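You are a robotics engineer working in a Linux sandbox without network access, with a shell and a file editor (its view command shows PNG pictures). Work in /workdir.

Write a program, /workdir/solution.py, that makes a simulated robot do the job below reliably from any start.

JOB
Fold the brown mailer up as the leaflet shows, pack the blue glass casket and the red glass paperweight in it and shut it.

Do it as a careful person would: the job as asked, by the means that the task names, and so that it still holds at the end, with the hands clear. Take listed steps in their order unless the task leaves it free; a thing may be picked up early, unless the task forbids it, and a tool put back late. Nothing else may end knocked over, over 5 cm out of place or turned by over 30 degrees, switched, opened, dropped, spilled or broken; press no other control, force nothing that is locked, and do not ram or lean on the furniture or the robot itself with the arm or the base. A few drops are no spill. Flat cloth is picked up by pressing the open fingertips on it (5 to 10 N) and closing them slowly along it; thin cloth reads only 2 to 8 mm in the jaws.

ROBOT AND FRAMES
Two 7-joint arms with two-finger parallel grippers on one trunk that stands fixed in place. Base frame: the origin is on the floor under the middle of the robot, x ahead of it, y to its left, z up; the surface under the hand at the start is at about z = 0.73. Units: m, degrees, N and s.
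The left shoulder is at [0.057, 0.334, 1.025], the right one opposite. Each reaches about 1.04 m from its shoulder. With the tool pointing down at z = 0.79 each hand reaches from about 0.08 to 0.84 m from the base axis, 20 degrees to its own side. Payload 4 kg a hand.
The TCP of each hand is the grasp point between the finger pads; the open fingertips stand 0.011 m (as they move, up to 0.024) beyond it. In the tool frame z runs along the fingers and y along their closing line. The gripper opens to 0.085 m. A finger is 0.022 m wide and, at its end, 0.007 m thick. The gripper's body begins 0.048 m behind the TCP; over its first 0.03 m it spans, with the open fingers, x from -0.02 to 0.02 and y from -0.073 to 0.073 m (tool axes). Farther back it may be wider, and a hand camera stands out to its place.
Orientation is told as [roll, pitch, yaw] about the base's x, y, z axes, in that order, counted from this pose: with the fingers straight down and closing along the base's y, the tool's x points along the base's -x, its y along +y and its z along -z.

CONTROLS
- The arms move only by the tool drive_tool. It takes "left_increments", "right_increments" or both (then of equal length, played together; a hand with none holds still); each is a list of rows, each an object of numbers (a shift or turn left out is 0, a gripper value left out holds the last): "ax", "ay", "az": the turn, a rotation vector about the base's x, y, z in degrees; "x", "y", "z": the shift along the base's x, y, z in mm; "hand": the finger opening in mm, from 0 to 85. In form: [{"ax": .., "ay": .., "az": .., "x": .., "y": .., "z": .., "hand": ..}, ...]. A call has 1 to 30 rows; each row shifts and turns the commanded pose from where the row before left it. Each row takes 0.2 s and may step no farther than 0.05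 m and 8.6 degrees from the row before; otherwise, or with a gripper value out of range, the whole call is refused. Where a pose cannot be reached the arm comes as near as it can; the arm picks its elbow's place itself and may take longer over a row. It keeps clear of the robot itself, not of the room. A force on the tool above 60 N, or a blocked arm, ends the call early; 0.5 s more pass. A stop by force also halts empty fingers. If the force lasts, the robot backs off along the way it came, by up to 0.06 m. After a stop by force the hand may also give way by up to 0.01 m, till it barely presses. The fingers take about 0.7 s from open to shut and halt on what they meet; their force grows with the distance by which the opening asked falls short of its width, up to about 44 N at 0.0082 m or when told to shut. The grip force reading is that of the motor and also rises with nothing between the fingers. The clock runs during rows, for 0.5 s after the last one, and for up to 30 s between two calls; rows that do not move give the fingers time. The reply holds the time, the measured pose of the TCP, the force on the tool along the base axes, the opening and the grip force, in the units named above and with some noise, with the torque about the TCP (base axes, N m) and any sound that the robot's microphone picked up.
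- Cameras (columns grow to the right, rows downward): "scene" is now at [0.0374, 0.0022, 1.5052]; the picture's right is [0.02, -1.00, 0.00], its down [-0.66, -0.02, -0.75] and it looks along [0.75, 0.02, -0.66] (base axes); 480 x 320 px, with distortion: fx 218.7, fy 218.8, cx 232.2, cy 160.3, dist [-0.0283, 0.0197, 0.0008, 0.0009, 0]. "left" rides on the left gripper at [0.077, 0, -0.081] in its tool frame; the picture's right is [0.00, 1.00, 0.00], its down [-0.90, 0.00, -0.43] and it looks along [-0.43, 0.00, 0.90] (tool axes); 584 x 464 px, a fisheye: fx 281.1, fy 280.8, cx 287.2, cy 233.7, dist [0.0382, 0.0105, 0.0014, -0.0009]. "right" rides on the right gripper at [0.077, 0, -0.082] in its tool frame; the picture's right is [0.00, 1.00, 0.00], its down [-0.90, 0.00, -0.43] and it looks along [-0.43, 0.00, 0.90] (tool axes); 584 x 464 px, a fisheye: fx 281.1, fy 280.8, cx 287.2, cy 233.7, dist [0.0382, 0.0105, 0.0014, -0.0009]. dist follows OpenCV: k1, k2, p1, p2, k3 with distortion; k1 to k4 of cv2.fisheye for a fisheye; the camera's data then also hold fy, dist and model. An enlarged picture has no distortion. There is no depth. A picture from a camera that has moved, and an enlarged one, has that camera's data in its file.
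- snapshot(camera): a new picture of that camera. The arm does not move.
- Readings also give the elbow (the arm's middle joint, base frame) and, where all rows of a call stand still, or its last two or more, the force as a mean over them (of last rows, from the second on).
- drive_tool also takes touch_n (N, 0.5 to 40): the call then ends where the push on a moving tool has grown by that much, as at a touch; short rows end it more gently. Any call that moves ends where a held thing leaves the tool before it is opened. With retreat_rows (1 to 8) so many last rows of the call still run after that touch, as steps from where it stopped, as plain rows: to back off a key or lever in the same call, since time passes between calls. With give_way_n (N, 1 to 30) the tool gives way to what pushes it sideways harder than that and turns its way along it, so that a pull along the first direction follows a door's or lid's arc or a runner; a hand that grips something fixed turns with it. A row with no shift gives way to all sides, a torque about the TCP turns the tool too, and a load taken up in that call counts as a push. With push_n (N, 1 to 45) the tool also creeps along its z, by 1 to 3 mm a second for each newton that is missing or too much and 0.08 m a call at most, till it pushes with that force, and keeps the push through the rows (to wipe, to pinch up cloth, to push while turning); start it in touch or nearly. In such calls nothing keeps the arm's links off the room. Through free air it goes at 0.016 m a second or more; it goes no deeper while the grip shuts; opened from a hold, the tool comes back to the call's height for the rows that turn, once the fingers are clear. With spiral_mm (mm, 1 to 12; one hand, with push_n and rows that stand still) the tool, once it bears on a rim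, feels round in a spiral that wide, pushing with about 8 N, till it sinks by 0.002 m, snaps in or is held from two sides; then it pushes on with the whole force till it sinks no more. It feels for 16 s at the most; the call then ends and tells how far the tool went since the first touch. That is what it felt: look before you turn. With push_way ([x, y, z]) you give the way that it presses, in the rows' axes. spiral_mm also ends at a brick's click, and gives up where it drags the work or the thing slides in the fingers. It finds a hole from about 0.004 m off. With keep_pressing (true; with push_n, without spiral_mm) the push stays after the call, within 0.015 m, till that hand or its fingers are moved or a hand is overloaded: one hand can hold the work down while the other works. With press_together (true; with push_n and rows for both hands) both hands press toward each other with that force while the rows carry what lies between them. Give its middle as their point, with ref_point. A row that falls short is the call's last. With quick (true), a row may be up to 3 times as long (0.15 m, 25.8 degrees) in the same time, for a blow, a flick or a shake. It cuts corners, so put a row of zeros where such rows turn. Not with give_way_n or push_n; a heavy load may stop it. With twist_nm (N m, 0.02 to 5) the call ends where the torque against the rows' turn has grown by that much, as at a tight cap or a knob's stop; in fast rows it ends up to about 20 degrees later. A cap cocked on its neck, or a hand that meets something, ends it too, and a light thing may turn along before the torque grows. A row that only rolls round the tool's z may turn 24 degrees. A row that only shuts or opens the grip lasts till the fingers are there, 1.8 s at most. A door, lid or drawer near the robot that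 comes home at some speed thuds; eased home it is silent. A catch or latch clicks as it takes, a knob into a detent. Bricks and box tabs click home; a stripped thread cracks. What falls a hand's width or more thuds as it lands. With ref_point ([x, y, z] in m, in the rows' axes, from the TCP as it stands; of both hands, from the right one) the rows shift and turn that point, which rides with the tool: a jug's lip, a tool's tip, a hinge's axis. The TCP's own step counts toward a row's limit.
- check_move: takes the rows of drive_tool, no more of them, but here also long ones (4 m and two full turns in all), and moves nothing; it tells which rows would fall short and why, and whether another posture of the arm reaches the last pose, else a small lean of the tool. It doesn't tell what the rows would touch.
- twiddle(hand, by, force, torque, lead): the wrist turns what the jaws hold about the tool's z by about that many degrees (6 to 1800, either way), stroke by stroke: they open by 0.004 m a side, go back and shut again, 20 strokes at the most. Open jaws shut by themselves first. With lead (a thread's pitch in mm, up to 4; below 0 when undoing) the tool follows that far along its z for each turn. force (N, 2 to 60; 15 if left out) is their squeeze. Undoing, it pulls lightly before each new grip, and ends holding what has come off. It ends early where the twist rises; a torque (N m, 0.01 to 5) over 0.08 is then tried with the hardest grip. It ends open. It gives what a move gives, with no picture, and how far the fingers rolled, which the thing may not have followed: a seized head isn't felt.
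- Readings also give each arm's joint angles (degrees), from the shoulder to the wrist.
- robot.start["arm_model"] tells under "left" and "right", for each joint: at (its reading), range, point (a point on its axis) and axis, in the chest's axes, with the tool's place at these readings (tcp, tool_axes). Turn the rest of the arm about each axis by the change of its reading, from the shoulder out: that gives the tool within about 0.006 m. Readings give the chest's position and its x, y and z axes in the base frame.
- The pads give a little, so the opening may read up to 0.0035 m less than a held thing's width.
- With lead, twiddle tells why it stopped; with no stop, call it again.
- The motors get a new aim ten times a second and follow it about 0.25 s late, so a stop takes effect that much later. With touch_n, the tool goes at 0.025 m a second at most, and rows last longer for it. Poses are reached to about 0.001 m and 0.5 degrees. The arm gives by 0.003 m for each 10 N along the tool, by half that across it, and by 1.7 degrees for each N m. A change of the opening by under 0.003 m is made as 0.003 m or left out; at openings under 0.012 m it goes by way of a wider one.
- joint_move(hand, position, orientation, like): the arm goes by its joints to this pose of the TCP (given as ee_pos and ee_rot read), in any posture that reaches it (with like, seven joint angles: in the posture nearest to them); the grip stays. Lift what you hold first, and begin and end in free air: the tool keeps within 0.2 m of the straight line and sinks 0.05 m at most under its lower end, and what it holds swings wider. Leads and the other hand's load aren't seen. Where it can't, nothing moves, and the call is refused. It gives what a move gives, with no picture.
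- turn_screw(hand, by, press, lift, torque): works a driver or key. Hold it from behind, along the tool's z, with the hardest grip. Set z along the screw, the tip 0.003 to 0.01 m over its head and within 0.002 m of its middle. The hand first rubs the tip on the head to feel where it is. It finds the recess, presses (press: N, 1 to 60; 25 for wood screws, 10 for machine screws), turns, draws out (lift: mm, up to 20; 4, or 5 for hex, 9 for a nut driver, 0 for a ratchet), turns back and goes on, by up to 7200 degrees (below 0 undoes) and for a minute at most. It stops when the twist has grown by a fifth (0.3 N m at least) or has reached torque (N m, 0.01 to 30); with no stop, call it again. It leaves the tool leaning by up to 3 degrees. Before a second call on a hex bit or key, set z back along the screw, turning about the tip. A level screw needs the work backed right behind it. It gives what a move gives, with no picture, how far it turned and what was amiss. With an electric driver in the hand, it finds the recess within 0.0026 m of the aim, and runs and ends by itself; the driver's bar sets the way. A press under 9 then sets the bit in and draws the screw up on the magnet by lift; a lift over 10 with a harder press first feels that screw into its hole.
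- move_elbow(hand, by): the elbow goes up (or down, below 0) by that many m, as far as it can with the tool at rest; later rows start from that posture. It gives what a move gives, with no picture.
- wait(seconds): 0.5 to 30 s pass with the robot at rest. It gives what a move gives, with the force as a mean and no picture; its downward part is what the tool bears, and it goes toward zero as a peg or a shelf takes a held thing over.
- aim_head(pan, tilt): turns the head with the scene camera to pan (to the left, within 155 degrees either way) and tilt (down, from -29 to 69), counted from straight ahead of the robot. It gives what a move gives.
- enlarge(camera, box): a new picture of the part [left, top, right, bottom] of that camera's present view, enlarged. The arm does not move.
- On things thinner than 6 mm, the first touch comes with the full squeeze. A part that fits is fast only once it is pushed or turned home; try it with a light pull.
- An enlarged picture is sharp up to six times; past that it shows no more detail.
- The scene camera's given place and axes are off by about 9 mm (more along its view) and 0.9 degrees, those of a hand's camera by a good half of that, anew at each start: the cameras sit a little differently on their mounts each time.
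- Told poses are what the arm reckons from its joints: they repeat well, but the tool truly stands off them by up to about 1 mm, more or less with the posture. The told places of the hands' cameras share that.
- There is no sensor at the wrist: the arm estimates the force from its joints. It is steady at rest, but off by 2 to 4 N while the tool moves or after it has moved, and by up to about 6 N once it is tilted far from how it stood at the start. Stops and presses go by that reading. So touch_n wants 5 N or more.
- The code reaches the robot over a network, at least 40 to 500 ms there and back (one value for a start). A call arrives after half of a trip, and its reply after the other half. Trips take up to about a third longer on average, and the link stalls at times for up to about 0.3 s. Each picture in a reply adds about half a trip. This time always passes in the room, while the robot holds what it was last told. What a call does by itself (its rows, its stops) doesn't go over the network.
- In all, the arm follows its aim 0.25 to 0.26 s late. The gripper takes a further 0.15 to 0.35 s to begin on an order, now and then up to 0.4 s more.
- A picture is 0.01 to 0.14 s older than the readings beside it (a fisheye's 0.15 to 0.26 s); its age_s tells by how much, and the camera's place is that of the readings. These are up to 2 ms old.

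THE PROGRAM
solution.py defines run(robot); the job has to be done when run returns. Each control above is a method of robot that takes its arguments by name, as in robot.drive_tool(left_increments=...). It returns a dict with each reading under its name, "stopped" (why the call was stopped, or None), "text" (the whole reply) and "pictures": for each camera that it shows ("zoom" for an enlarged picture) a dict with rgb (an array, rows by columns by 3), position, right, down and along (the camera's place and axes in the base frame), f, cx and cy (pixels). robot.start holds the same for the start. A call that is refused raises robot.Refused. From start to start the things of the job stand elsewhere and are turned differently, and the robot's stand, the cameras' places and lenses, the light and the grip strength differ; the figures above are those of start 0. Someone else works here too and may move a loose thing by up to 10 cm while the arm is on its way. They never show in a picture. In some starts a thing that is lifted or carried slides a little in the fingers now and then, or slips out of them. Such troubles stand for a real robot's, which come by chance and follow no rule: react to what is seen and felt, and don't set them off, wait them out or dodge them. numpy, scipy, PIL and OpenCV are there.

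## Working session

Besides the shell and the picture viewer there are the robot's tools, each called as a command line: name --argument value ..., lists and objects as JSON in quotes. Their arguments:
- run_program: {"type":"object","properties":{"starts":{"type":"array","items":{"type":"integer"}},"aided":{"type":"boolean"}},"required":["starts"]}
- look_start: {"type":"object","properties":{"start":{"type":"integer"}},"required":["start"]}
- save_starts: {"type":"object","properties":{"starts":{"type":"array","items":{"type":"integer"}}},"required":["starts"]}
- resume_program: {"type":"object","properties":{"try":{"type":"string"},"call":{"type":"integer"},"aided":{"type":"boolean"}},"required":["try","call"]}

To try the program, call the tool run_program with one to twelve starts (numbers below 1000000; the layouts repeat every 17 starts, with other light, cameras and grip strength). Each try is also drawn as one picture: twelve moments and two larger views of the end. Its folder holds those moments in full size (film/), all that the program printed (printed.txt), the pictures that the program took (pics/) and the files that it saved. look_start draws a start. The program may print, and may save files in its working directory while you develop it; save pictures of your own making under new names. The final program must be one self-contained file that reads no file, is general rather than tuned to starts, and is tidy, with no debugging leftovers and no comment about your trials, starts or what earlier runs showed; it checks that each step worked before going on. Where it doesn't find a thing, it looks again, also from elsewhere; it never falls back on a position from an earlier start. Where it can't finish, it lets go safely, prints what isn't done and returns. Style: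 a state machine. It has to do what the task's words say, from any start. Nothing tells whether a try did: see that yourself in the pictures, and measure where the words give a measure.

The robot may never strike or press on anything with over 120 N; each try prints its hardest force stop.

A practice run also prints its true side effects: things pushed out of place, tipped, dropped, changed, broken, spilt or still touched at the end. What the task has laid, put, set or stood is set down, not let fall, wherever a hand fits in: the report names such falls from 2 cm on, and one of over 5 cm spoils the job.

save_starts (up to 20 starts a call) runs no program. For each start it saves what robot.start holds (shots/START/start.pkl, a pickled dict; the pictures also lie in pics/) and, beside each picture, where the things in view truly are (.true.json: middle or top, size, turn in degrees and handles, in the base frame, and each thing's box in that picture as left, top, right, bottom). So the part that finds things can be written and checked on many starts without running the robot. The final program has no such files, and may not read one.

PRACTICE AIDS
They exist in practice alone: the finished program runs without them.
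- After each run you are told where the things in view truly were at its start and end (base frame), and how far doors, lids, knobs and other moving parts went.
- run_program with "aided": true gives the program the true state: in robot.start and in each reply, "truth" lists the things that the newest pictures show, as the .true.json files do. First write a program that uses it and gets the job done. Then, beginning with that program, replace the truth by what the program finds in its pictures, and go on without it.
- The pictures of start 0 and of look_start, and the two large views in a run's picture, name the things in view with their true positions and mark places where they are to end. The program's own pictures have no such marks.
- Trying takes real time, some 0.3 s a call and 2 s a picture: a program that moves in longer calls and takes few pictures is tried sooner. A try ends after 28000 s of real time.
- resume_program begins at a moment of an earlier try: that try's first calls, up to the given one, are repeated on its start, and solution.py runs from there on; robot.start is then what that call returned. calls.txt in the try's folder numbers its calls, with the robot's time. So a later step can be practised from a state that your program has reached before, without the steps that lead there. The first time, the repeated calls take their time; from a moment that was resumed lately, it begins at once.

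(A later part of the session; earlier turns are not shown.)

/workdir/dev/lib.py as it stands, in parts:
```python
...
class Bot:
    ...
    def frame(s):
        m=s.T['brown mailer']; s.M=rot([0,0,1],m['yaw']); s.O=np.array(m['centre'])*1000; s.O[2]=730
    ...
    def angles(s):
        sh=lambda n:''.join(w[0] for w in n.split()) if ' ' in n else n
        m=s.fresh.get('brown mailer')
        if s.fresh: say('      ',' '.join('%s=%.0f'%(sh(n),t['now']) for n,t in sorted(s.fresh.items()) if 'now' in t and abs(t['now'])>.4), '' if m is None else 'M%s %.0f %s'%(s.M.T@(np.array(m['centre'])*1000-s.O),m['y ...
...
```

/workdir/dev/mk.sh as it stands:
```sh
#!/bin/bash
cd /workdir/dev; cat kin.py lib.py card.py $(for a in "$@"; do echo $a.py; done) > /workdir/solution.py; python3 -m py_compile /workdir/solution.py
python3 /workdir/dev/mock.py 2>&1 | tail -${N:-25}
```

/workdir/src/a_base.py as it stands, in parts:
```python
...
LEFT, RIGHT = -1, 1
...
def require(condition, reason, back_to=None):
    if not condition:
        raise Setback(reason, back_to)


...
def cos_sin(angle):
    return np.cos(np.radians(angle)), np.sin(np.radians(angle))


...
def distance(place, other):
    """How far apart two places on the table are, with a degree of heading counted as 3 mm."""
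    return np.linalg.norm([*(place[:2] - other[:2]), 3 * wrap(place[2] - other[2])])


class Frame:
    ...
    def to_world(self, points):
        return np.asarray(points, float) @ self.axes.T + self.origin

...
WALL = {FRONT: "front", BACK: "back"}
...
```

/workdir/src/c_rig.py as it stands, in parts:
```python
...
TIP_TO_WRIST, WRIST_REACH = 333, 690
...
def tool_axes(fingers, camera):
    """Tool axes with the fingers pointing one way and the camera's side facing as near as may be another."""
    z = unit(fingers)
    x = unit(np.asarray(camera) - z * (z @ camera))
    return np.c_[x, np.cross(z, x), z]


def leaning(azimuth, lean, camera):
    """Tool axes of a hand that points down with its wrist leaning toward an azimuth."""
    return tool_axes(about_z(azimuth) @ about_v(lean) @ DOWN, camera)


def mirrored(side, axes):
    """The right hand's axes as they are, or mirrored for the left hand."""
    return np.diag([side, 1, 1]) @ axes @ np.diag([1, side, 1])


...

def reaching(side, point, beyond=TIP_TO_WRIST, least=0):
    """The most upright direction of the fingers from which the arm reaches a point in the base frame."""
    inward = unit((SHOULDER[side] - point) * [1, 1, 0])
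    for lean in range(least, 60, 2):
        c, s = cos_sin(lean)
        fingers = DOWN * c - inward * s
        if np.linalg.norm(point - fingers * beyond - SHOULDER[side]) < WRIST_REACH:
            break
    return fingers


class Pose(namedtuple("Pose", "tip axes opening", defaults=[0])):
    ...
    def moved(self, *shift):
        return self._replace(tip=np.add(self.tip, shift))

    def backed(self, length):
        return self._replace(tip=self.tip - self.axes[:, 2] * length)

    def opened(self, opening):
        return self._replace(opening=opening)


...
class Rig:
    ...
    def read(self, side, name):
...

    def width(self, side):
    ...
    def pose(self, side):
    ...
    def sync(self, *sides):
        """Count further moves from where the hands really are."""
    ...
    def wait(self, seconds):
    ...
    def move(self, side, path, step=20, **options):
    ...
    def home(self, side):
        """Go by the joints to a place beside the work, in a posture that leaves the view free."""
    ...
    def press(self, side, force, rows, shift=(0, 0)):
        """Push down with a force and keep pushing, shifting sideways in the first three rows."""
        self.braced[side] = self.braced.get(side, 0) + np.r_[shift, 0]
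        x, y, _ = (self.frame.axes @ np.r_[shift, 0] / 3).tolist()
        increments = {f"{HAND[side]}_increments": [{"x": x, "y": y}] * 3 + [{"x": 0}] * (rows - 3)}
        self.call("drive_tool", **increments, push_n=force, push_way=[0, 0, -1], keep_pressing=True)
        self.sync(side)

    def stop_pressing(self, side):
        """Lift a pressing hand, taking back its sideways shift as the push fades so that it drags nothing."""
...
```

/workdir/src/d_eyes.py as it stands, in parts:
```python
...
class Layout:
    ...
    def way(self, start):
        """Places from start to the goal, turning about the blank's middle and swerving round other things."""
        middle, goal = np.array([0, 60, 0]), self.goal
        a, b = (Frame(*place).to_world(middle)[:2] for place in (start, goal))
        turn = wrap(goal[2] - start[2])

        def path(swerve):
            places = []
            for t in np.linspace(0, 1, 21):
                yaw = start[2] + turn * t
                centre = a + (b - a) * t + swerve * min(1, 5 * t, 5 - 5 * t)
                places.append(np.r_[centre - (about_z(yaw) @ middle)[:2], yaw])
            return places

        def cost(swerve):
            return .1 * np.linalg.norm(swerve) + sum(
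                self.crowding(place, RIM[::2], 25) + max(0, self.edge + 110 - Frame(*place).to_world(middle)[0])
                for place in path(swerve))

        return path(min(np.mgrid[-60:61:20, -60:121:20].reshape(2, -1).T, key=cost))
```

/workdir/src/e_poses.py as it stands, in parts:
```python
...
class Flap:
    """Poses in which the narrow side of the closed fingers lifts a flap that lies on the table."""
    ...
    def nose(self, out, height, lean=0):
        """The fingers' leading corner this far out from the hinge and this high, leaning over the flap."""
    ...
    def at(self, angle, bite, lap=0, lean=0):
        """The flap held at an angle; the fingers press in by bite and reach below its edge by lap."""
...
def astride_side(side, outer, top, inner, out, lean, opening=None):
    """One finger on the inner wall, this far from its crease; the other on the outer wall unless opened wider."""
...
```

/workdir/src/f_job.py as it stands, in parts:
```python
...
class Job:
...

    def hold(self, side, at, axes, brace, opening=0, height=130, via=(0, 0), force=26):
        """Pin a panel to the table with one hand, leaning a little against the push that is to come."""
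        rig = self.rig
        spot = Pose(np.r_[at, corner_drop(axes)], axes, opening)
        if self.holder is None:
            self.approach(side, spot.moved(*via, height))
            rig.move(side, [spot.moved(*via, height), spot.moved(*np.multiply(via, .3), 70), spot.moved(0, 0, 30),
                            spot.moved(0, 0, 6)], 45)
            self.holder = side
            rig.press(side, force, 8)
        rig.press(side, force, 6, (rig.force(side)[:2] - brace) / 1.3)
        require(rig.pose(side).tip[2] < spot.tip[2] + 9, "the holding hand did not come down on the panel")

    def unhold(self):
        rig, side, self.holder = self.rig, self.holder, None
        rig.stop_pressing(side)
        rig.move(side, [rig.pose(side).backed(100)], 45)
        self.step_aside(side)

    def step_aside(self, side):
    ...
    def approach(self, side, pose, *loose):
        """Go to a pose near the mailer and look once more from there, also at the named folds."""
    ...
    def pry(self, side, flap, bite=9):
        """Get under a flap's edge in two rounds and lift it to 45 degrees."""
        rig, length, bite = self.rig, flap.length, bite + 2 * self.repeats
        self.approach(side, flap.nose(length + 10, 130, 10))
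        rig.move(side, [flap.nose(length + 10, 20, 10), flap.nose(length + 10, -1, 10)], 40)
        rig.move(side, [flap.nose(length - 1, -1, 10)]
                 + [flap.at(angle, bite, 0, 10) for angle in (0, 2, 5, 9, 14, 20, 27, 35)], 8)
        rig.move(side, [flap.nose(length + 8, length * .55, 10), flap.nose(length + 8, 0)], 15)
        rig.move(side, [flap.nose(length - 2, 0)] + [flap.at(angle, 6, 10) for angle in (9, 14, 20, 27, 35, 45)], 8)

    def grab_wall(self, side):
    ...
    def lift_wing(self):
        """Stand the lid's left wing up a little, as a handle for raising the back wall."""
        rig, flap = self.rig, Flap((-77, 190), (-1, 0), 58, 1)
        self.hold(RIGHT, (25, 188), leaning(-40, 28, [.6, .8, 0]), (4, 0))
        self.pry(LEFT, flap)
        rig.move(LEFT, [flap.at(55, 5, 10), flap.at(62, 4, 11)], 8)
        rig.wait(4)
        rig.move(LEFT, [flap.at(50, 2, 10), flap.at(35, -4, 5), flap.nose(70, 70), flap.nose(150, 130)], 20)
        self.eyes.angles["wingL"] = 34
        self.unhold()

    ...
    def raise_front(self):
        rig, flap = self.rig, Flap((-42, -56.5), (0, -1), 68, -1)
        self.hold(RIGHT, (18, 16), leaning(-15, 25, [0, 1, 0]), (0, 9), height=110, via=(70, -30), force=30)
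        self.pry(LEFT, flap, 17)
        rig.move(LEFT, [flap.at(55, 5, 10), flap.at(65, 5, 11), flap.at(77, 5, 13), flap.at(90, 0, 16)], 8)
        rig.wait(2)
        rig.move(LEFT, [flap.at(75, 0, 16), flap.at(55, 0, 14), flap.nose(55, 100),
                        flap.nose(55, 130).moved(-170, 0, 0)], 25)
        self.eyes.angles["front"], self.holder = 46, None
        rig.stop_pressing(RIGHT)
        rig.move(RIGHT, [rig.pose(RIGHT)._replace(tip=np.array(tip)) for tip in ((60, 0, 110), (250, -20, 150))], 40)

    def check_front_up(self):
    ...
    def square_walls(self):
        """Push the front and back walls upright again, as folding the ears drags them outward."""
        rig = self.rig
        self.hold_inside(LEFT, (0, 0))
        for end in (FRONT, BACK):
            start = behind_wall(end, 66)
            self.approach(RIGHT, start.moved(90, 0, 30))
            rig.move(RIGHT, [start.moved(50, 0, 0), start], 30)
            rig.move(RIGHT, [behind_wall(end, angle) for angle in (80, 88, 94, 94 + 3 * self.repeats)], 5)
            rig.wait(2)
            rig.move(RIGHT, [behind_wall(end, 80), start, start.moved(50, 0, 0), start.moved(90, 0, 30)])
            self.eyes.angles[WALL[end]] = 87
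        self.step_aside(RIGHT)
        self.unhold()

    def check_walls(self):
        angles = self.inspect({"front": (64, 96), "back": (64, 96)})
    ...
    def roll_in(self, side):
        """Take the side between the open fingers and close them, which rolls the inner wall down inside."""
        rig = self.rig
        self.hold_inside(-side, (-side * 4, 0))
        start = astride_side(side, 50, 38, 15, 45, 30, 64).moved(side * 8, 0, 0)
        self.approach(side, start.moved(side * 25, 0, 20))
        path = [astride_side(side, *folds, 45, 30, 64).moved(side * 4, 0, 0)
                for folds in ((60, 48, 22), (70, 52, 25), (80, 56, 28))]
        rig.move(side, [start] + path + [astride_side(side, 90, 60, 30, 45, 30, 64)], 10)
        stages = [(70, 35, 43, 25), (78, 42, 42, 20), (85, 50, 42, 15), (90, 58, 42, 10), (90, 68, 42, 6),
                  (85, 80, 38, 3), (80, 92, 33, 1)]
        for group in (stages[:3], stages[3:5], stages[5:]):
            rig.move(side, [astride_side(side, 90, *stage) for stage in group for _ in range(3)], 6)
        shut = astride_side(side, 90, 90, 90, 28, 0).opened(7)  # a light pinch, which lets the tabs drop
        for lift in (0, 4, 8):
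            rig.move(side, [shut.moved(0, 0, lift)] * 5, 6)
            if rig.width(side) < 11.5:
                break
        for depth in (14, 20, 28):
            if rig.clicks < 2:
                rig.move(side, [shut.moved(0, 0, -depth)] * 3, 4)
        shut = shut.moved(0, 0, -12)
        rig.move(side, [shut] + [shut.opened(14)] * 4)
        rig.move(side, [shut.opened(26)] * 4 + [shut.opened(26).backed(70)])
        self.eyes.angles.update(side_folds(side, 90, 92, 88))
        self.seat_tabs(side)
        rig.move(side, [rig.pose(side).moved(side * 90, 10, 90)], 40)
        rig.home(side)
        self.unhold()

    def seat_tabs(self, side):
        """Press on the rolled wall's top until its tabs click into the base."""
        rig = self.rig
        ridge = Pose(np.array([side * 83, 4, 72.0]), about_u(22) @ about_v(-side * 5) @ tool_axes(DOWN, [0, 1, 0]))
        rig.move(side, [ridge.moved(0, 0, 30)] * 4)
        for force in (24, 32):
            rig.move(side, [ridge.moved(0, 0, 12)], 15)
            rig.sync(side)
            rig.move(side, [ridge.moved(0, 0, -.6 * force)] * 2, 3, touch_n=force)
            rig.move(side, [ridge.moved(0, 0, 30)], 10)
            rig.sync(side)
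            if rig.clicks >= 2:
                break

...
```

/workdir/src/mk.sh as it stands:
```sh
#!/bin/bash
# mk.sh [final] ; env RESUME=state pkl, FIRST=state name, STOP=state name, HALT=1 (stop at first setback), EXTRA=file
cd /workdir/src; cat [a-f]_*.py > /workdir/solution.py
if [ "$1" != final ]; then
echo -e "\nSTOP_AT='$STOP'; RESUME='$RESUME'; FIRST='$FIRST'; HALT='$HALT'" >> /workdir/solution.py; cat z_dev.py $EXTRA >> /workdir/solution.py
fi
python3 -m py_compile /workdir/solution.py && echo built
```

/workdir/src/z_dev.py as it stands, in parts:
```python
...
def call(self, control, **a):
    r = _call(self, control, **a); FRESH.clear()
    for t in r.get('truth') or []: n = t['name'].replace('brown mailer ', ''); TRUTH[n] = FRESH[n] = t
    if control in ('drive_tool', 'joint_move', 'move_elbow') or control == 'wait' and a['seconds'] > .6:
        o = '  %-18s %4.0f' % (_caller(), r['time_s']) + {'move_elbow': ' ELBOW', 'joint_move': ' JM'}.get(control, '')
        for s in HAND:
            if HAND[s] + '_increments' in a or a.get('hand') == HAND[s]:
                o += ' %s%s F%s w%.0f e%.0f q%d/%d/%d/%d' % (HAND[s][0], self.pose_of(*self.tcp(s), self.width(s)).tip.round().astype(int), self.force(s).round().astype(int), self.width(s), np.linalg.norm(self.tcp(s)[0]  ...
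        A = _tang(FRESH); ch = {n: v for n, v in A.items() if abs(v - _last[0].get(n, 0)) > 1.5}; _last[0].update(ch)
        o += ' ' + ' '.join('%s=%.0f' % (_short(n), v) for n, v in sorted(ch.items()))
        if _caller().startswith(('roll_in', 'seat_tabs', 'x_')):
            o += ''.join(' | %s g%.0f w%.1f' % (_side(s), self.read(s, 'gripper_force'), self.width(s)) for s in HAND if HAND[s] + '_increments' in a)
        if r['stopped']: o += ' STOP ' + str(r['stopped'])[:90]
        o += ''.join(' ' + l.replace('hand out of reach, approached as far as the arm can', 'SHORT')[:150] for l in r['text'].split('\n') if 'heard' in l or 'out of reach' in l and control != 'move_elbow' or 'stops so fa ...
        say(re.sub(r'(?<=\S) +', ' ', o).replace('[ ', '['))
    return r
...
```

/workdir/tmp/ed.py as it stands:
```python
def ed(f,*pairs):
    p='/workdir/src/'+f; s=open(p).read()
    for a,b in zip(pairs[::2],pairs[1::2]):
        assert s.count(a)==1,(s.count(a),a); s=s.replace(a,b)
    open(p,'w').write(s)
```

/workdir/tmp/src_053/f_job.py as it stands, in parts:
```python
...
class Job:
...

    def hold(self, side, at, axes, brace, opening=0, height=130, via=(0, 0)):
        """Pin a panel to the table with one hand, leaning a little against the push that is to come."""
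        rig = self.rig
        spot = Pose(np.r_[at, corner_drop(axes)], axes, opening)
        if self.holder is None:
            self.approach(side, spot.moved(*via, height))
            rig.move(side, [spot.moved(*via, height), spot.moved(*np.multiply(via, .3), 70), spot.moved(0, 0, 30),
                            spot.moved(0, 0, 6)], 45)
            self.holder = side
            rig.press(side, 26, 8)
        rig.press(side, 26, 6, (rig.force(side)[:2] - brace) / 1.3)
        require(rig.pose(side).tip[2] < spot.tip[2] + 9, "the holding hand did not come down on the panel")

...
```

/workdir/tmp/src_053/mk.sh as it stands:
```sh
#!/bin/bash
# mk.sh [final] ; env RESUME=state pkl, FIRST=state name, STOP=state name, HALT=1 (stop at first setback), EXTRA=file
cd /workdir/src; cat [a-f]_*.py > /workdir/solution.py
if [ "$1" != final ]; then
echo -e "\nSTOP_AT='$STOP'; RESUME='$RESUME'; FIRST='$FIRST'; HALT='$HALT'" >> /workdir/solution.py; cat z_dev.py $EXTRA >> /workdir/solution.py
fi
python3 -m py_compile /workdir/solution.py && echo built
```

```bash
cd /workdir && cp -r src tmp/src_056 && python3 - <<'E'
exec(open('tmp/ed.py').read())
ed('c_rig.py','''def reaching(side, point, beyond=TIP_TO_WRIST, least=0):''','''def reaching(side, point, beyond=TIP_TO_WRIST, least=0, reach=WRIST_REACH):''',
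'''SHOULDER[side]) < WRIST_REACH:''','''SHOULDER[side]) < reach:''',
'''        self.call("drive_tool", **increments, push_n=force, push_way=[0, 0, -1], keep_pressing=True)
        self.sync(side)
''','''        reply = self.call("drive_tool", **increments, push_n=force, push_way=[0, 0, -1], keep_pressing=True)
        self.sync(side)
        require(not reply["stopped"], reply["stopped"])
''')
ed('d_eyes.py','''        middle, goal = np.array([0, 60, 0]), self.goal
''','''        middle, goal, left = np.array([0, 60, 0]), self.goal, distance(start, self.goal)
        if left < 25:  # aim beyond the goal by the play of the fingertips in the notches
            goal = goal + (goal - start) * 11 / max(left, 11)
''')
ed('f_job.py','''height=130, via=(0, 0), force=26):''','''height=130, via=(0, 0)):''',
'''            rig.press(side, force, 8)
        rig.press(side, force, 6,''','''            rig.press(side, 26, 8)
        rig.press(side, 26, 6,''',
'''        rig.move(side, [flap.nose(length + 10, 20, 10), flap.nose(length + 10, -1, 10)], 40)
        rig.move(side, [flap.nose(length - 1, -1, 10)]''','''        rig.move(side, [flap.nose(length + 10, 20, 10), flap.nose(length + 10, -2, 10)], 40)
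        rig.move(side, [flap.nose(length - 3, -2, 10)]''',
'''        rig.move(side, [flap.nose(length - 2, 0)] + [flap.at(angle, 6, 10) for angle in (9, 14, 20, 27, 35, 45)], 8)''',
'''        rig.move(side, [flap.nose(length - 2, 0)]
                 + [flap.at(angle, bite - 3, 10) for angle in (9, 14, 20, 27, 35, 45)], 8)''',
'''        self.hold(RIGHT, (25, 188), leaning(-40, 28, [.6, .8, 0]), (4, 0))
''','''        fingers = reaching(RIGHT, rig.frame.to_world([25, 188, 0]), least=28, reach=660 - 10 * self.repeats)
        self.hold(RIGHT, (25, 188), tool_axes(fingers @ rig.frame.axes, [.6, .8, 0]), (4, 0))
''',
'''        rig, flap = self.rig, Flap((-42, -56.5), (0, -1), 68, -1)
        self.hold(RIGHT, (18, 16), leaning(-15, 25, [0, 1, 0]), (0, 9), height=110, via=(70, -30), force=30)
        self.pry(LEFT, flap, 17)
        rig.move(LEFT, [flap.at(55, 5, 10), flap.at(65, 5, 11), flap.at(77, 5, 13), flap.at(90, 0, 16)], 8)
        rig.wait(2)
        rig.move(LEFT, [flap.at(75, 0, 16), flap.at(55, 0, 14), flap.nose(55, 100),
                        flap.nose(55, 130).moved(-170, 0, 0)], 25)
        self.eyes.angles["front"], self.holder = 46, None
        rig.stop_pressing(RIGHT)
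        rig.move(RIGHT, [rig.pose(RIGHT)._replace(tip=np.array(tip)) for tip in ((60, 0, 110), (250, -20, 150))], 40)
''','''        rig, flap = self.rig, Flap((32, -56.5), (0, -1), 68, 1)
        self.hold(LEFT, (30, 18), mirrored(LEFT, leaning(10, 25, [*cos_sin(10), 0])), (0, 5), via=(-10, -25))
        self.pry(RIGHT, flap, 13)
        rig.move(RIGHT, [flap.at(55, 5, 10), flap.at(65, 5, 11), flap.at(77, 5, 13), flap.at(90, 0, 16)], 8)
        rig.wait(2)
        rig.move(RIGHT, [flap.at(75, 0, 16), flap.at(55, 0, 14), flap.nose(55, 100),
                         flap.nose(55, 130).moved(170, 0, 0)], 25)
        rig.home(RIGHT)
        self.eyes.angles["front"] = 46
        self.unhold(-35)
''',
'''    def unhold(self):
        rig, side, self.holder = self.rig, self.holder, None
        rig.stop_pressing(side)
        rig.move(side, [rig.pose(side).backed(100)], 45)
''','''    def unhold(self, shift=0):
        rig, side, self.holder = self.rig, self.holder, None
        rig.stop_pressing(side)
        rig.move(side, [rig.pose(side).backed(100).moved(0, shift, 0)], 45)
''',
'''            self.eyes.angles[WALL[end]] = 87
        self.step_aside(RIGHT)
        self.unhold()
''','''            self.eyes.angles[WALL[end]] = 87
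            self.step_aside(RIGHT)
            rig.home(RIGHT)
        self.unhold()
''',
'''        start = astride_side(side, 50, 38, 15, 45, 30, 64).moved(side * 8, 0, 0)
        self.approach(side, start.moved(side * 25, 0, 20))
        path = [astride_side(side, *folds, 45, 30, 64).moved(side * 4, 0, 0)
                for folds in ((60, 48, 22), (70, 52, 25), (80, 56, 28))]
        rig.move(side, [start] + path + [astride_side(side, 90, 60, 30, 45, 30, 64)], 10)
''','''        bent = 34 if self.repeats else 0  # a side that has sprung open stays bent farther
        path = [astride_side(side, outer, top, inner + share * bent, 45, 30, 64).moved(side * gap, 0, 0)
                for outer, top, inner, share, gap in ((50, 38, 15, 1, 8), (60, 48, 22, .9, 4), (70, 52, 25, .65, 4),
                                                      (80, 56, 28, .4, 4), (90, 60, 30, .2, 0))]
        self.approach(side, path[0].moved(side * 25, 0, 20))
        rig.move(side, path, 10)
''',
'''        shut = astride_side(side, 90, 90, 90, 28, 0).opened(7)  # a light pinch, which lets the tabs drop
        for lift in (0, 4, 8):
            rig.move(side, [shut.moved(0, 0, lift)] * 5, 6)
            if rig.width(side) < 11.5:
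                break
        for depth in (14, 20, 28):
            if rig.clicks < 2:
                rig.move(side, [shut.moved(0, 0, -depth)] * 3, 4)
        shut = shut.moved(0, 0, -12)
''','''        for outward, opening in ((.5, 7), (2, 6), (2, 7)):
            shut = astride_side(side, 90, 90, 90, 28, 0).moved(side * outward, 0, 0).opened(opening)
            if self.drop_tabs(side, shut):
                break
        shut = shut.moved(0, 0, -12)
''',
'''    def seat_tabs(self, side):''','''    def drop_tabs(self, side, pinch):
        """Pinch the rolled wall lightly, lift it until its tabs slip over the slots, and push them in."""
        rig = self.rig
        for lift in (0, 4, 8, 11):
            rig.move(side, [pinch.moved(0, 0, lift)] * 5, 6)
            if rig.width(side) < 9.9:
                break
        for depth in (14, 20, 28):
            if rig.clicks < 2:
                rig.move(side, [pinch.moved(0, 0, -depth)] * 3, 4)
        return rig.clicks >= 2

    def seat_tabs(self, side):''')
ed('z_dev.py',"('roll_in', 'seat_tabs', 'x_')","('roll_in', 'drop_tabs', 'seat_tabs', 'x_')")
E
S=4 PLACE="[(450,210,-87),(470,270,-87),(540,210,-87)]" UPTO=18 python3 src/mock.py; STOP="set the back wall" src/mk.sh
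```

```text
(450, 210, -87)
start 4
  UNREACH left [439. 390. 866.] [-67.  68. -12. 115. -63.  77. 175.] flatten_wing:1330 approach:1111
  UNREACH left [448. 380. 866.] [-65.  69. -13. 115. -64.  76. 175.] flatten_wing:1332
  UNREACH left [477. 340. 864.] [-60.  70. -16. 116. -70.  73. 177.] flatten_wing:1333
  UNREACH left [446. 381. 944.] [   3.    6.    8.  127. -171.  -25.  173.] roll_in:1471
The mailer is folded, packed and shut.
  ok 286 calls 96 pics 611 s
(470, 270, -87)
start 4
The mailer is folded, packed and shut.
  ok 283 calls 96 pics 611 s
(540, 210, -87)
start 4
  UNREACH left [650. 413. 795.] [-31.  95. -21.   8. -32. 115. 119.] set_back:1316
The mailer is folded, packed and shut.
  ok 288 calls 96 pics 612 s
built
```

```bash
cd /workdir && src/mk.sh
```

```text
built
```

run_program --starts '[18,20,32,17,25,28]' --aided true

```text
start 18: the program ran to its end; ended at 270 s after 147 calls; force stops 0; side effects: none; picture: runs/057_start18/film.png
truly, at the start (base frame, m): brown mailer middle [0.595, 0.282, 0.731], turned -95.0 degrees; blue glass casket middle [0.717, -0.137, 0.752], turned 73.0 degrees; brown mailer inside top [0.599, 0.281, 0.733], turned -95.0 degrees; red glass paperweight middle [0.813, -0.178, 0.75], turned -29.0 degrees; brown mailer front wall middle [0.505, 0.29, 0.731], turned to 0.0 degrees (shut 90.0, open 0.0); brown mailer left front ear middle [0.517, 0.4, 0.731], turned to -0.0 degrees (shut 90.0, open 0.0); brown mailer right front ear middle [0.496, 0.18, 0.731], turned to -0.0 degrees (shut 90.0, open 0.0); brown mailer left outer wall middle [0.607, 0.404, 0.731], turned to -0.0 degrees (shut 90.0, open 0.0); brown mailer back wall middle [0.685, 0.273, 0.731], turned to -0.0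 degrees (shut 90.0, open 0.0); brown mailer right outer wall middle [0.584, 0.16, 0.731], turned to -0.0 degrees (shut 90.0, open 0.0); brown mailer left wall top middle [0.61, 0.441, 0.731], turned to 0.0 degrees (shut 90.0, open 0.0); brown mailer left back ear middle [0.694, 0.383, 0.731], turned to 0.0 degrees (shut 90.0, open 0.0); brown mailer right wall top middle [0.58, 0.123, 0.731], turned to 0.0 degrees (shut 90.0, open 0.0); brown mailer right back ear middle [0.673, 0.164, 0.731], turned to 0.0 degrees (shut 90.0, open 0.0); brown mailer left inner wall middle [0.614, 0.477, 0.731], turned to 0.0 degrees (shut 90.0, open 0.0); brown mailer right inner wall middle [0.577, 0.086, 0.731], turned to 0.0 degrees (shut 90.0, open 0.0)
truly, at the end (base frame, m): brown mailer middle [0.554, 0.224, 0.732], turned -86.0 degrees; blue glass casket middle [0.717, -0.137, 0.752], turned 73.0 degrees; brown mailer inside top [0.558, 0.224, 0.733], turned -86.0 degrees; red glass paperweight middle [0.813, -0.178, 0.75], turned -29.0 degrees; brown mailer left inner wall middle [0.539, 0.42, 0.732], turned to -0.0 degrees (shut 90.0, open 0.0); brown mailer left wall top middle [0.542, 0.383, 0.732], turned to -0.0 degrees (shut 90.0, open 0.0); brown mailer left front ear middle [0.457, 0.327, 0.732], turned to 0.4 degrees (shut 90.0, open 0.0); brown mailer left outer wall middle [0.545, 0.346, 0.732], turned to -0.0 degrees (shut 90.0, open 0.0); brown mailer left back ear middle [0.635, 0.34, 0.732], turned to 0.0 degrees (shut 90.0, open 0.0); brown mailer front wall middle [0.464, 0.217, 0.731], turned to -0.1 degrees (shut 90.0, open 0.0); blue glass wheel middle [0.701, -0.566, 0.748], turned 90.0 degrees
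truly, parts that move: brown mailer front wall turns from 90 (shut) to 0 (open) degrees: 0 at the start, -0.1 to 0 on the way, -0.1 at the end; brown mailer left front ear turns from 90 (shut) to 0 (open) degrees: -0 at the start, -0 to 0.4 on the way, 0.4 at the end; brown mailer right front ear turns from 90 (shut) to 0 (open) degrees: -0 at the start, -0 to -0 on the way, 0 at the end; brown mailer left outer wall turns from 90 (shut) to 0 (open) degrees: -0 at the start, -0 to -0 on the way, -0 at the end; brown mailer back wall turns from 90 (shut) to 0 (open) degrees: -0 at the start, -0 to -0 on the way, -0 at the end; brown mailer right outer wall turns from 90 (shut) to 0 (open) degrees: -0 at the start, -0.1 to -0 on the way, 0 at the end; brown mailer left wall top turns from 90 (shut) to 0 (open) degrees: 0 at the start, 0 to 0 on the way, -0 at the end; brown mailer left back ear turns from 90 (shut) to 0 (open) degrees: 0 at the start, 0 to 0 on the way, 0 at the end
Not done: lift a wing, raise the back wall, raise the front

start 20: the program ran to its end; ended at 1317 s after 652 calls; force stops 0; side effects: none; picture: runs/057_start20/film.png
truly, at the start (base frame, m): brown mailer middle [0.572, 0.324, 0.731], turned -46.0 degrees; blue glass casket middle [0.517, -0.082, 0.752], turned 109.0 degrees; brown mailer inside top [0.575, 0.327, 0.733], turned -46.0 degrees; red glass paperweight middle [0.62, -0.06, 0.75], turned 7.0 degrees; order board middle [0.561, -0.073, 0.735], turned 103.0 degrees; brown mailer left front ear middle [0.431, 0.342, 0.731], turned to -0.0 degrees (shut 90.0, open 0.0); brown mailer front wall middle [0.506, 0.262, 0.731], turned to 0.0 degrees (shut 90.0, open 0.0); brown mailer left outer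 wall middle [0.487, 0.413, 0.731], turned to -0.0 degrees (shut 90.0, open 0.0); brown mailer left wall top middle [0.461, 0.44, 0.731], turned to 0.0 degrees (shut 90.0, open 0.0); brown mailer left inner wall middle [0.436, 0.467, 0.731], turned to 0.0 degrees (shut 90.0, open 0.0); brown mailer right front ear middle [0.583, 0.183, 0.731], turned to -0.0 degrees (shut 90.0, open 0.0); brown mailer left back ear middle [0.56, 0.466, 0.731], turned to 0.0 degrees (shut 90.0, open 0.0); brown mailer back wall middle [0.637, 0.387, 0.731], turned to -0.0 degrees (shut 90.0, open 0.0); brown mailer right outer wall middle [0.656, 0.236, 0.731], turned to -0.0 degrees (shut 90.0, open 0.0); brown mailer right wall top middle [0.682, 0.209, 0.731], turned to 0.0 degrees (shut 90.0, open 0.0); brown mailer right back ear middle [0.712, 0.306, 0.731], turned to 0.0 degrees (shut 90.0, open 0.0)
truly, at the end (base frame, m): brown mailer middle [0.479, 0.196, 0.731], turned -80.0 degrees; brown mailer inside top [0.483, 0.197, 0.733], turned -80.0 degrees; brown mailer left wall top middle [0.465, 0.28, 0.799], turned to 91.3 degrees (shut 90.0, open 0.0); brown mailer left outer wall middle [0.464, 0.283, 0.766], turned to 89.6 degrees (shut 90.0, open 0.0); brown mailer left front ear middle [0.433, 0.274, 0.764], turned to 89.5 degrees (shut 90.0, open 0.0); brown mailer left lid wing middle [0.468, 0.272, 0.772], turned to 89.1 degrees (shut 90.0, open 0.0); blue glass wheel middle [0.601, -0.516, 0.748], turned 90.0 degrees; brown mailer left inner wall middle [0.465, 0.276, 0.766], turned to 88.1 degrees (shut 90.0, open 0.0); kaleidoscope barrel middle [0.599, -0.651, 0.795], turned -82.0 degrees; brown mailer lid middle [0.479, 0.196, 0.797], turned to 91.4 degrees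 (shut 90.0, open 0.0); brown mailer front wall middle [0.423, 0.186, 0.765], turned to 89.3 degrees (shut 90.0, open 0.0); brown mailer tuck flap middle [0.426, 0.187, 0.764], turned to 88.2 degrees (shut 90.0, open 0.0); brown mailer back wall middle [0.534, 0.205, 0.766], turned to 91.0 degrees (shut 90.0, open 0.0); wheel board middle [0.673, -0.58, 0.741], turned -90.0 degrees
truly, parts that move: brown mailer left front ear turns from 90 (shut) to 0 (open) degrees: -0 at the start, -28.4 to 145.9 on the way, 89.5 at the end; brown mailer front wall turns from 90 (shut) to 0 (open) degrees: 0 at the start, 0 to 148.8 on the way, 89.3 at the end; brown mailer left outer wall turns from 90 (shut) to 0 (open) degrees: -0 at the start, -0 to 90.4 on the way, 89.6 at the end; brown mailer left wall top turns from 90 (shut) to 0 (open) degrees: 0 at the start, -0.1 to 98.3 on the way, 91.3 at the end; brown mailer left inner wall turns from 90 (shut) to 0 (open) degrees: 0 at the start, -0.1 to 110.2 on the way, 88.1 at the end; brown mailer right front ear turns from 90 (shut) to 0 (open) degrees: -0 at the start, -28.4 to 149.1 on the way, 89.5 at the end; brown mailer left back ear turns from 90 (shut) to 0 (open) degrees: 0 at the start, -30 to 144.8 on the way, 89.5 at the end; brown mailer back wall turns from 90 (shut) to 0 (open) degrees: -0 at the start, -0 to 149 on the way, 91 at the end
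The mailer is folded, packed and shut.

start 32: the program ran to its end; ended at 1468 s after 655 calls; force stops 0; side effects: none; picture: runs/057_start32/film.png
truly, at the start (base frame, m): brown mailer middle [0.583, 0.133, 0.732], turned -115.0 degrees; blue glass casket middle [0.677, -0.206, 0.752], turned -84.0 degrees; brown mailer inside top [0.587, 0.132, 0.733], turned -115.0 degrees; red glass paperweight middle [0.572, -0.206, 0.75], turned 174.0 degrees; brown mailer front wall middle [0.501, 0.171, 0.732], turned to -0.0 degrees (shut 90.0, open 0.0); brown mailer left front ear middle [0.548, 0.27, 0.732], turned to -0.0 degrees (shut 90.0, open 0.0); brown mailer right front ear middle [0.456, 0.07, 0.732], turned to -0.0 degrees (shut 90.0, open 0.0); brown mailer left outer wall middle [0.634, 0.245, 0.732], turned to -0.0 degrees (shut 90.0, open 0.0); brown mailer left wall top middle [0.65, 0.278, 0.732], turned to -0.0 degrees (shut 90.0, open 0.0); brown mailer right outer wall middle [0.532, 0.022, 0.732], turned to -0.0 degrees (shut 90.0, open 0.0); brown mailer back wall middle [0.666, 0.095, 0.732], turned to -0.0 degrees (shut 90.0, open 0.0); brown mailer left inner wall middle [0.665, 0.312, 0.732], turned to -0.0 degrees (shut 90.0, open 0.0); brown mailer left back ear middle [0.71, 0.196, 0.732], turned to -0.0 degrees (shut 90.0, open 0.0); brown mailer right wall top middle [0.517, -0.012, 0.732], turned to 0.0 degrees (shut 90.0, open 0.0); brown mailer right back ear middle [0.618, -0.004, 0.732], turned to -0.0 degrees (shut 90.0, open 0.0); brown mailer right inner wall middle [0.501, -0.045, 0.732], turned to 0.0 degrees (shut 90.0, open 0.0)
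truly, at the end (base frame, m): brown mailer middle [0.478, 0.133, 0.731], turned -84.0 degrees; brown mailer inside top [0.482, 0.134, 0.733], turned -84.0 degrees; brown mailer left wall top middle [0.469, 0.218, 0.799], turned to 91.2 degrees (shut 90.0, open 0.0); brown mailer left outer wall middle [0.469, 0.222, 0.766], turned to 89.6 degrees (shut 90.0, open 0.0); blue glass wheel middle [0.601, -0.616, 0.748], turned 90.0 degrees; brown mailer left front ear middle [0.438, 0.215, 0.764], turned to 89.5 degrees (shut 90.0, open 0.0); brown mailer left lid wing middle [0.472, 0.211, 0.772], turned to 89.1 degrees (shut 90.0, open 0.0); brown mailer left inner wall middle [0.47, 0.214, 0.766], turned to 88.2 degrees (shut 90.0, open 0.0); order board middle [0.632, -0.206, 0.735], turned -90.0 degrees
truly, parts that move: brown mailer front wall turns from 90 (shut) to 0 (open) degrees: -0 at the start, -0 to 150.3 on the way, 89.3 at the end; brown mailer left front ear turns from 90 (shut) to 0 (open) degrees: -0 at the start, -34.3 to 147.7 on the way, 89.5 at the end; brown mailer right front ear turns from 90 (shut) to 0 (open) degrees: -0 at the start, -34.3 to 148.1 on the way, 89.5 at the end; brown mailer left outer wall turns from 90 (shut) to 0 (open) degrees: -0 at the start, -0 to 90.4 on the way, 89.6 at the end; brown mailer left wall top turns from 90 (shut) to 0 (open) degrees: -0 at the start, -0.2 to 98.2 on the way, 91.2 at the end; brown mailer right outer wall turns from 90 (shut) to 0 (open) degrees: -0 at the start, -2.3 to 91.2 on the way, 89.6 at the end; brown mailer back wall turns from 90 (shut) to 0 (open) degrees: -0 at the start, -0 to 148.7 on the way, 91.1 at the end; brown mailer left inner wall turns from 90 (shut) to 0 (open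) degrees: -0 at the start, -0.1 to 109.6 on the way, 88.2 at the end
The mailer is folded, packed and shut.

start 17: the program ran to its end; ended at 1449 s after 722 calls; force stops 0; side effects: none; picture: runs/057_start17/film.png
truly, at the start (base frame, m): brown mailer middle [0.591, 0.221, 0.731], turned -39.0 degrees; blue glass casket middle [0.654, -0.046, 0.752], turned -48.0 degrees; brown mailer inside top [0.593, 0.224, 0.733], turned -39.0 degrees; red glass paperweight middle [0.569, -0.108, 0.75], turned -150.0 degrees; brown mailer left outer wall middle [0.496, 0.299, 0.731], turned to -0.0 degrees (shut 90.0, open 0.0); brown mailer left front ear middle [0.449, 0.222, 0.731], turned to -0.0 degrees (shut 90.0, open 0.0); brown mailer left wall top middle [0.467, 0.322, 0.731], turned to 0.0 degrees (shut 90.0, open 0.0); brown mailer left inner wall middle [0.438, 0.345, 0.731], turned to 0.0 degrees (shut 90.0, open 0.0); brown mailer left back ear middle [0.561, 0.36, 0.731], turned to 0.0 degrees (shut 90.0, open 0.0); brown mailer front wall middle [0.534, 0.151, 0.731], turned to 0.0 degrees (shut 90.0, open 0.0); order board middle [0.618, -0.073, 0.735], turned -54.0 degrees; brown mailer back wall middle [0.648, 0.292, 0.731], turned to -0.0 degrees (shut 90.0, open 0.0); brown mailer left lid wing middle [0.625, 0.425, 0.731], turned to 0.0 degrees (shut 90.0, open 0.0); brown mailer right front ear middle [0.62, 0.083, 0.731], turned to -0.0 degrees (shut 90.0, open 0.0); brown mailer right outer wall middle [0.686, 0.144, 0.731], turned to -0.0 degrees (shut 90.0, open 0.0); brown mailer lid middle [0.704, 0.361, 0.731], turned to -0.0 degrees (shut 90.0, open 0.0)
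truly, at the end (base frame, m): brown mailer middle [0.478, 0.177, 0.731], turned -79.0 degrees; brown mailer inside top [0.482, 0.177, 0.733], turned -79.0 degrees; brown mailer left wall top middle [0.462, 0.26, 0.799], turned to 91.9 degrees (shut 90.0, open 0.0); blue glass wheel middle [0.601, -0.516, 0.748], turned 90.0 degrees; brown mailer left outer wall middle [0.461, 0.264, 0.766], turned to 89.6 degrees (shut 90.0, open 0.0); brown mailer left front ear middle [0.431, 0.254, 0.764], turned to 89.5 degrees (shut 90.0, open 0.0); brown mailer left lid wing middle [0.465, 0.253, 0.772], turned to 89.1 degrees (shut 90.0, open 0.0); brown mailer left inner wall middle [0.462, 0.257, 0.766], turned to 87.5 degrees (shut 90.0, open 0.0); kaleidoscope barrel middle [0.599, -0.651, 0.795], turned -82.0 degrees; brown mailer lid middle [0.478, 0.177, 0.797], turned to 91.3 degrees (shut 90.0, open 0.0); wheel board middle [0.673, -0.58, 0.741], turned -90.0 degrees; brown mailer front wall middle [0.422, 0.166, 0.765], turned to 89.3 degrees (shut 90.0, open 0.0); brown mailer tuck flap middle [0.425, 0.166, 0.764], turned to 88.3 degrees (shut 90.0, open 0.0); brown mailer back wall middle [0.533, 0.187, 0.766], turned to 91.1 degrees (shut 90.0, open 0.0)
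truly, parts that move: brown mailer left outer wall turns from 90 (shut) to 0 (open) degrees: -0 at the start, -0 to 90.4 on the way, 89.6 at the end; brown mailer left front ear turns from 90 (shut) to 0 (open) degrees: -0 at the start, -29 to 148.3 on the way, 89.5 at the end; brown mailer left wall top turns from 90 (shut) to 0 (open) degrees: 0 at the start, -0.2 to 98.2 on the way, 91.9 at the end; brown mailer left inner wall turns from 90 (shut) to 0 (open) degrees: 0 at the start, -0.1 to 110.1 on the way, 87.5 at the end; brown mailer left back ear turns from 90 (shut) to 0 (open) degrees: 0 at the start, -30.9 to 144.4 on the way, 89.5 at the end; brown mailer front wall turns from 90 (shut) to 0 (open) degrees: 0 at the start, 0 to 149 on the way, 89.3 at the end; brown mailer back wall turns from 90 (shut) to 0 (open) degrees: -0 at the start, -0 to 149.2 on the way, 91.1 at the end; brown mailer left lid wing turns from 90 (shut) to 0 (open) degrees: 0 at the start, -9.2 to 149.7 on the way, 89.1 at the end
The mailer is folded, packed and shut.

start 25: the program ran to its end; ended at 279 s after 146 calls; force stops 0; side effects: none; picture: runs/057_start25/film.png
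truly, at the start (base frame, m): brown mailer middle [0.593, 0.281, 0.731], turned -57.0 degrees; blue glass casket middle [0.686, -0.049, 0.752], turned 11.0 degrees; brown mailer inside top [0.597, 0.283, 0.733], turned -57.0 degrees; red glass paperweight middle [0.695, -0.154, 0.75], turned -91.0 degrees; brown mailer left wall top middle [0.506, 0.414, 0.731], turned to 0.0 degrees (shut 90.0, open 0.0); brown mailer left outer wall middle [0.526, 0.383, 0.731], turned to -0.0 degrees (shut 90.0, open 0.0); brown mailer left inner wall middle [0.486, 0.445, 0.731], turned to 0.0 degrees (shut 90.0, open 0.0); brown mailer left back ear middle [0.608, 0.422, 0.731], turned to 0.0 degrees (shut 90.0, open 0.0); brown mailer left front ear middle [0.459, 0.324, 0.731], turned to -0.0 degrees (shut 90.0, open 0.0); kaleidoscope barrel middle [0.649, -0.652, 0.795], turned -82.0 degrees; brown mailer left lid wing middle [0.687, 0.464, 0.731], turned to 0.0 degrees (shut 90.0, open 0.0); brown mailer back wall middle [0.669, 0.33, 0.731], turned to -0.0 degrees (shut 90.0, open 0.0); brown mailer front wall middle [0.518, 0.231, 0.731], turned to 0.0 degrees (shut 90.0, open 0.0); brown mailer lid middle [0.744, 0.379, 0.731], turned to -0.0 degrees (shut 90.0, open 0.0); blue glass wheel middle [0.651, -0.516, 0.748], turned 90.0 degrees; brown mailer right back ear middle [0.728, 0.237, 0.731], turned to 0.0 degrees (shut 90.0, open 0.0)
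truly, at the end (base frame, m): brown mailer middle [0.507, 0.227, 0.732], turned -83.0 degrees; blue glass casket middle [0.686, -0.049, 0.752], turned 11.0 degrees; brown mailer inside top [0.511, 0.228, 0.733], turned -83.0 degrees; red glass paperweight middle [0.695, -0.154, 0.75], turned -91.0 degrees; brown mailer left inner wall middle [0.484, 0.423, 0.732], turned to 0.0 degrees (shut 90.0, open 0.0); brown mailer left wall top middle [0.488, 0.386, 0.732], turned to 0.0 degrees (shut 90.0, open 0.0); brown mailer left outer wall middle [0.493, 0.349, 0.732], turned to 0.0 degrees (shut 90.0, open 0.0); brown mailer left front ear middle [0.406, 0.327, 0.731], turned to 0.0 degrees (shut 90.0, open 0.0); brown mailer left back ear middle [0.583, 0.347, 0.732], turned to 0.0 degrees (shut 90.0, open 0.0); blue glass wheel middle [0.651, -0.516, 0.748], turned 90.0 degrees; kaleidoscope barrel middle [0.649, -0.652, 0.795], turned -82.0 degrees; brown mailer front wall middle [0.417, 0.217, 0.731], turned to -0.1 degrees (shut 90.0, open 0.0); brown mailer left lid wing middle [0.673, 0.349, 0.732], turned to 0.1 degrees (shut 90.0, open 0.0); brown mailer back wall middle [0.597, 0.238, 0.732], turned to 0.0 degrees (shut 90.0, open 0.0)
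truly, parts that move: brown mailer left wall top turns from 90 (shut) to 0 (open) degrees: 0 at the start, 0 to 0 on the way, 0 at the end; brown mailer left outer wall turns from 90 (shut) to 0 (open) degrees: -0 at the start, -0 to -0 on the way, 0 at the end; brown mailer left inner wall turns from 90 (shut) to 0 (open) degrees: 0 at the start, 0 to 0 on the way, 0 at the end; brown mailer left back ear turns from 90 (shut) to 0 (open) degrees: 0 at the start, 0 to 0 on the way, 0 at the end; brown mailer left front ear turns from 90 (shut) to 0 (open) degrees: -0 at the start, -0 to -0 on the way, 0 at the end; brown mailer left lid wing turns from 90 (shut) to 0 (open) degrees: 0 at the start, 0 to 0.1 on the way, 0.1 at the end; brown mailer back wall turns from 90 (shut) to 0 (open) degrees: -0 at the start, -0 to -0 on the way, 0 at the end; brown mailer front wall turns from 90 (shut) to 0 (open) degrees: 0 at the start, -0.1 to 0 on the way, -0.1 at the end
Not done: lift a wing, raise the back wall, raise the front

start 28: the program ran to its end; ended at 1175 s after 549 calls; force stops 0; side effects: none; picture: runs/057_start28/film.png
truly, at the start (base frame, m): brown mailer middle [0.403, 0.205, 0.731], turned -86.0 degrees; blue glass casket middle [0.549, -0.255, 0.752], turned -157.0 degrees; brown mailer inside top [0.407, 0.205, 0.733], turned -86.0 degrees; red glass paperweight middle [0.518, -0.155, 0.75], turned 101.0 degrees; order board middle [0.536, -0.212, 0.735], turned -163.0 degrees; brown mailer left back ear middle [0.484, 0.321, 0.731], turned to 0.0 degrees (shut 90.0, open 0.0); brown mailer back wall middle [0.493, 0.212, 0.731], turned to -0.0 degrees (shut 90.0, open 0.0); brown mailer left outer wall middle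 [0.394, 0.327, 0.731], turned to -0.0 degrees (shut 90.0, open 0.0); brown mailer right inner wall middle [0.418, 0.009, 0.731], turned to 0.0 degrees (shut 90.0, open 0.0); brown mailer left wall top middle [0.391, 0.364, 0.731], turned to 0.0 degrees (shut 90.0, open 0.0); brown mailer left lid wing middle [0.574, 0.32, 0.731], turned to 0.0 degrees (shut 90.0, open 0.0); brown mailer lid middle [0.582, 0.219, 0.731], turned to -0.0 degrees (shut 90.0, open 0.0); brown mailer left inner wall middle [0.388, 0.401, 0.731], turned to 0.0 degrees (shut 90.0, open 0.0); brown mailer right wall top middle [0.415, 0.045, 0.731], turned to 0.0 degrees (shut 90.0, open 0.0); brown mailer left front ear middle [0.306, 0.308, 0.731], turned to -0.0 degrees (shut 90.0, open 0.0); brown mailer front wall middle [0.313, 0.198, 0.731], turned to 0.0 degrees (shut 90.0, open 0.0)
truly, at the end (base frame, m): brown mailer middle [0.434, 0.193, 0.731], turned -90.0 degrees; blue glass casket middle [0.549, -0.255, 0.752], turned -157.0 degrees; brown mailer inside top [0.438, 0.194, 0.733], turned -90.0 degrees; red glass paperweight middle [0.518, -0.155, 0.75], turned 101.0 degrees; brown mailer left lid wing middle [0.505, 0.296, 0.853], turned to 2.1 degrees (shut 90.0, open 0.0); brown mailer left inner wall middle [0.434, 0.39, 0.732], turned to -0.1 degrees (shut 90.0, open 0.0); brown mailer left wall top middle [0.434, 0.353, 0.732], turned to -0.2 degrees (shut 90.0, open 0.0); brown mailer left front ear middle [0.398, 0.281, 0.767], turned to 84.9 degrees (shut 90.0, open 0.0); brown mailer left outer wall middle [0.434, 0.316, 0.732], turned to 0.4 degrees (shut 90.0, open 0.0); brown mailer left back ear middle [0.469, 0.281, 0.767], turned to 85.1 degrees (shut 90.0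, open 0.0); blue glass wheel middle [0.501, -0.616, 0.748], turned 90.0 degrees; order board middle [0.536, -0.212, 0.735], turned -163.0 degrees; brown mailer tuck flap middle [0.516, 0.194, 0.938], turned to 0.1 degrees (shut 90.0, open 0.0); brown mailer lid middle [0.506, 0.194, 0.853], turned to 0.2 degrees (shut 90.0, open 0.0); kaleidoscope barrel middle [0.499, -0.751, 0.795], turned -82.0 degrees; brown mailer front wall middle [0.373, 0.193, 0.765], turned to 83.5 degrees (shut 90.0, open 0.0)
truly, parts that move: brown mailer left back ear turns from 90 (shut) to 0 (open) degrees: 0 at the start, -34.5 to 148.6 on the way, 85.1 at the end; brown mailer back wall turns from 90 (shut) to 0 (open) degrees: -0 at the start, -0 to 150.1 on the way, 82.7 at the end; brown mailer left outer wall turns from 90 (shut) to 0 (open) degrees: -0 at the start, -0 to 2.5 on the way, 0.4 at the end; brown mailer right inner wall turns from 90 (shut) to 0 (open) degrees: 0 at the start, 0 to 118 on the way, 70.6 at the end; brown mailer left wall top turns from 90 (shut) to 0 (open) degrees: 0 at the start, -0.2 to 0 on the way, -0.2 at the end; brown mailer left lid wing turns from 90 (shut) to 0 (open) degrees: 0 at the start, -10.1 to 68 on the way, 2.1 at the end; brown mailer lid turns from 90 (shut) to 0 (open) degrees: -0 at the start, -0 to 4.2 on the way, 0.2 at the end; brown mailer left inner wall turns from 90 (shut) to 0 (open) degrees: 0 at the start, -0.1 to 0 on the way, -0.1 at the end
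Not done: roll the right side in, lift the left side, crease
```

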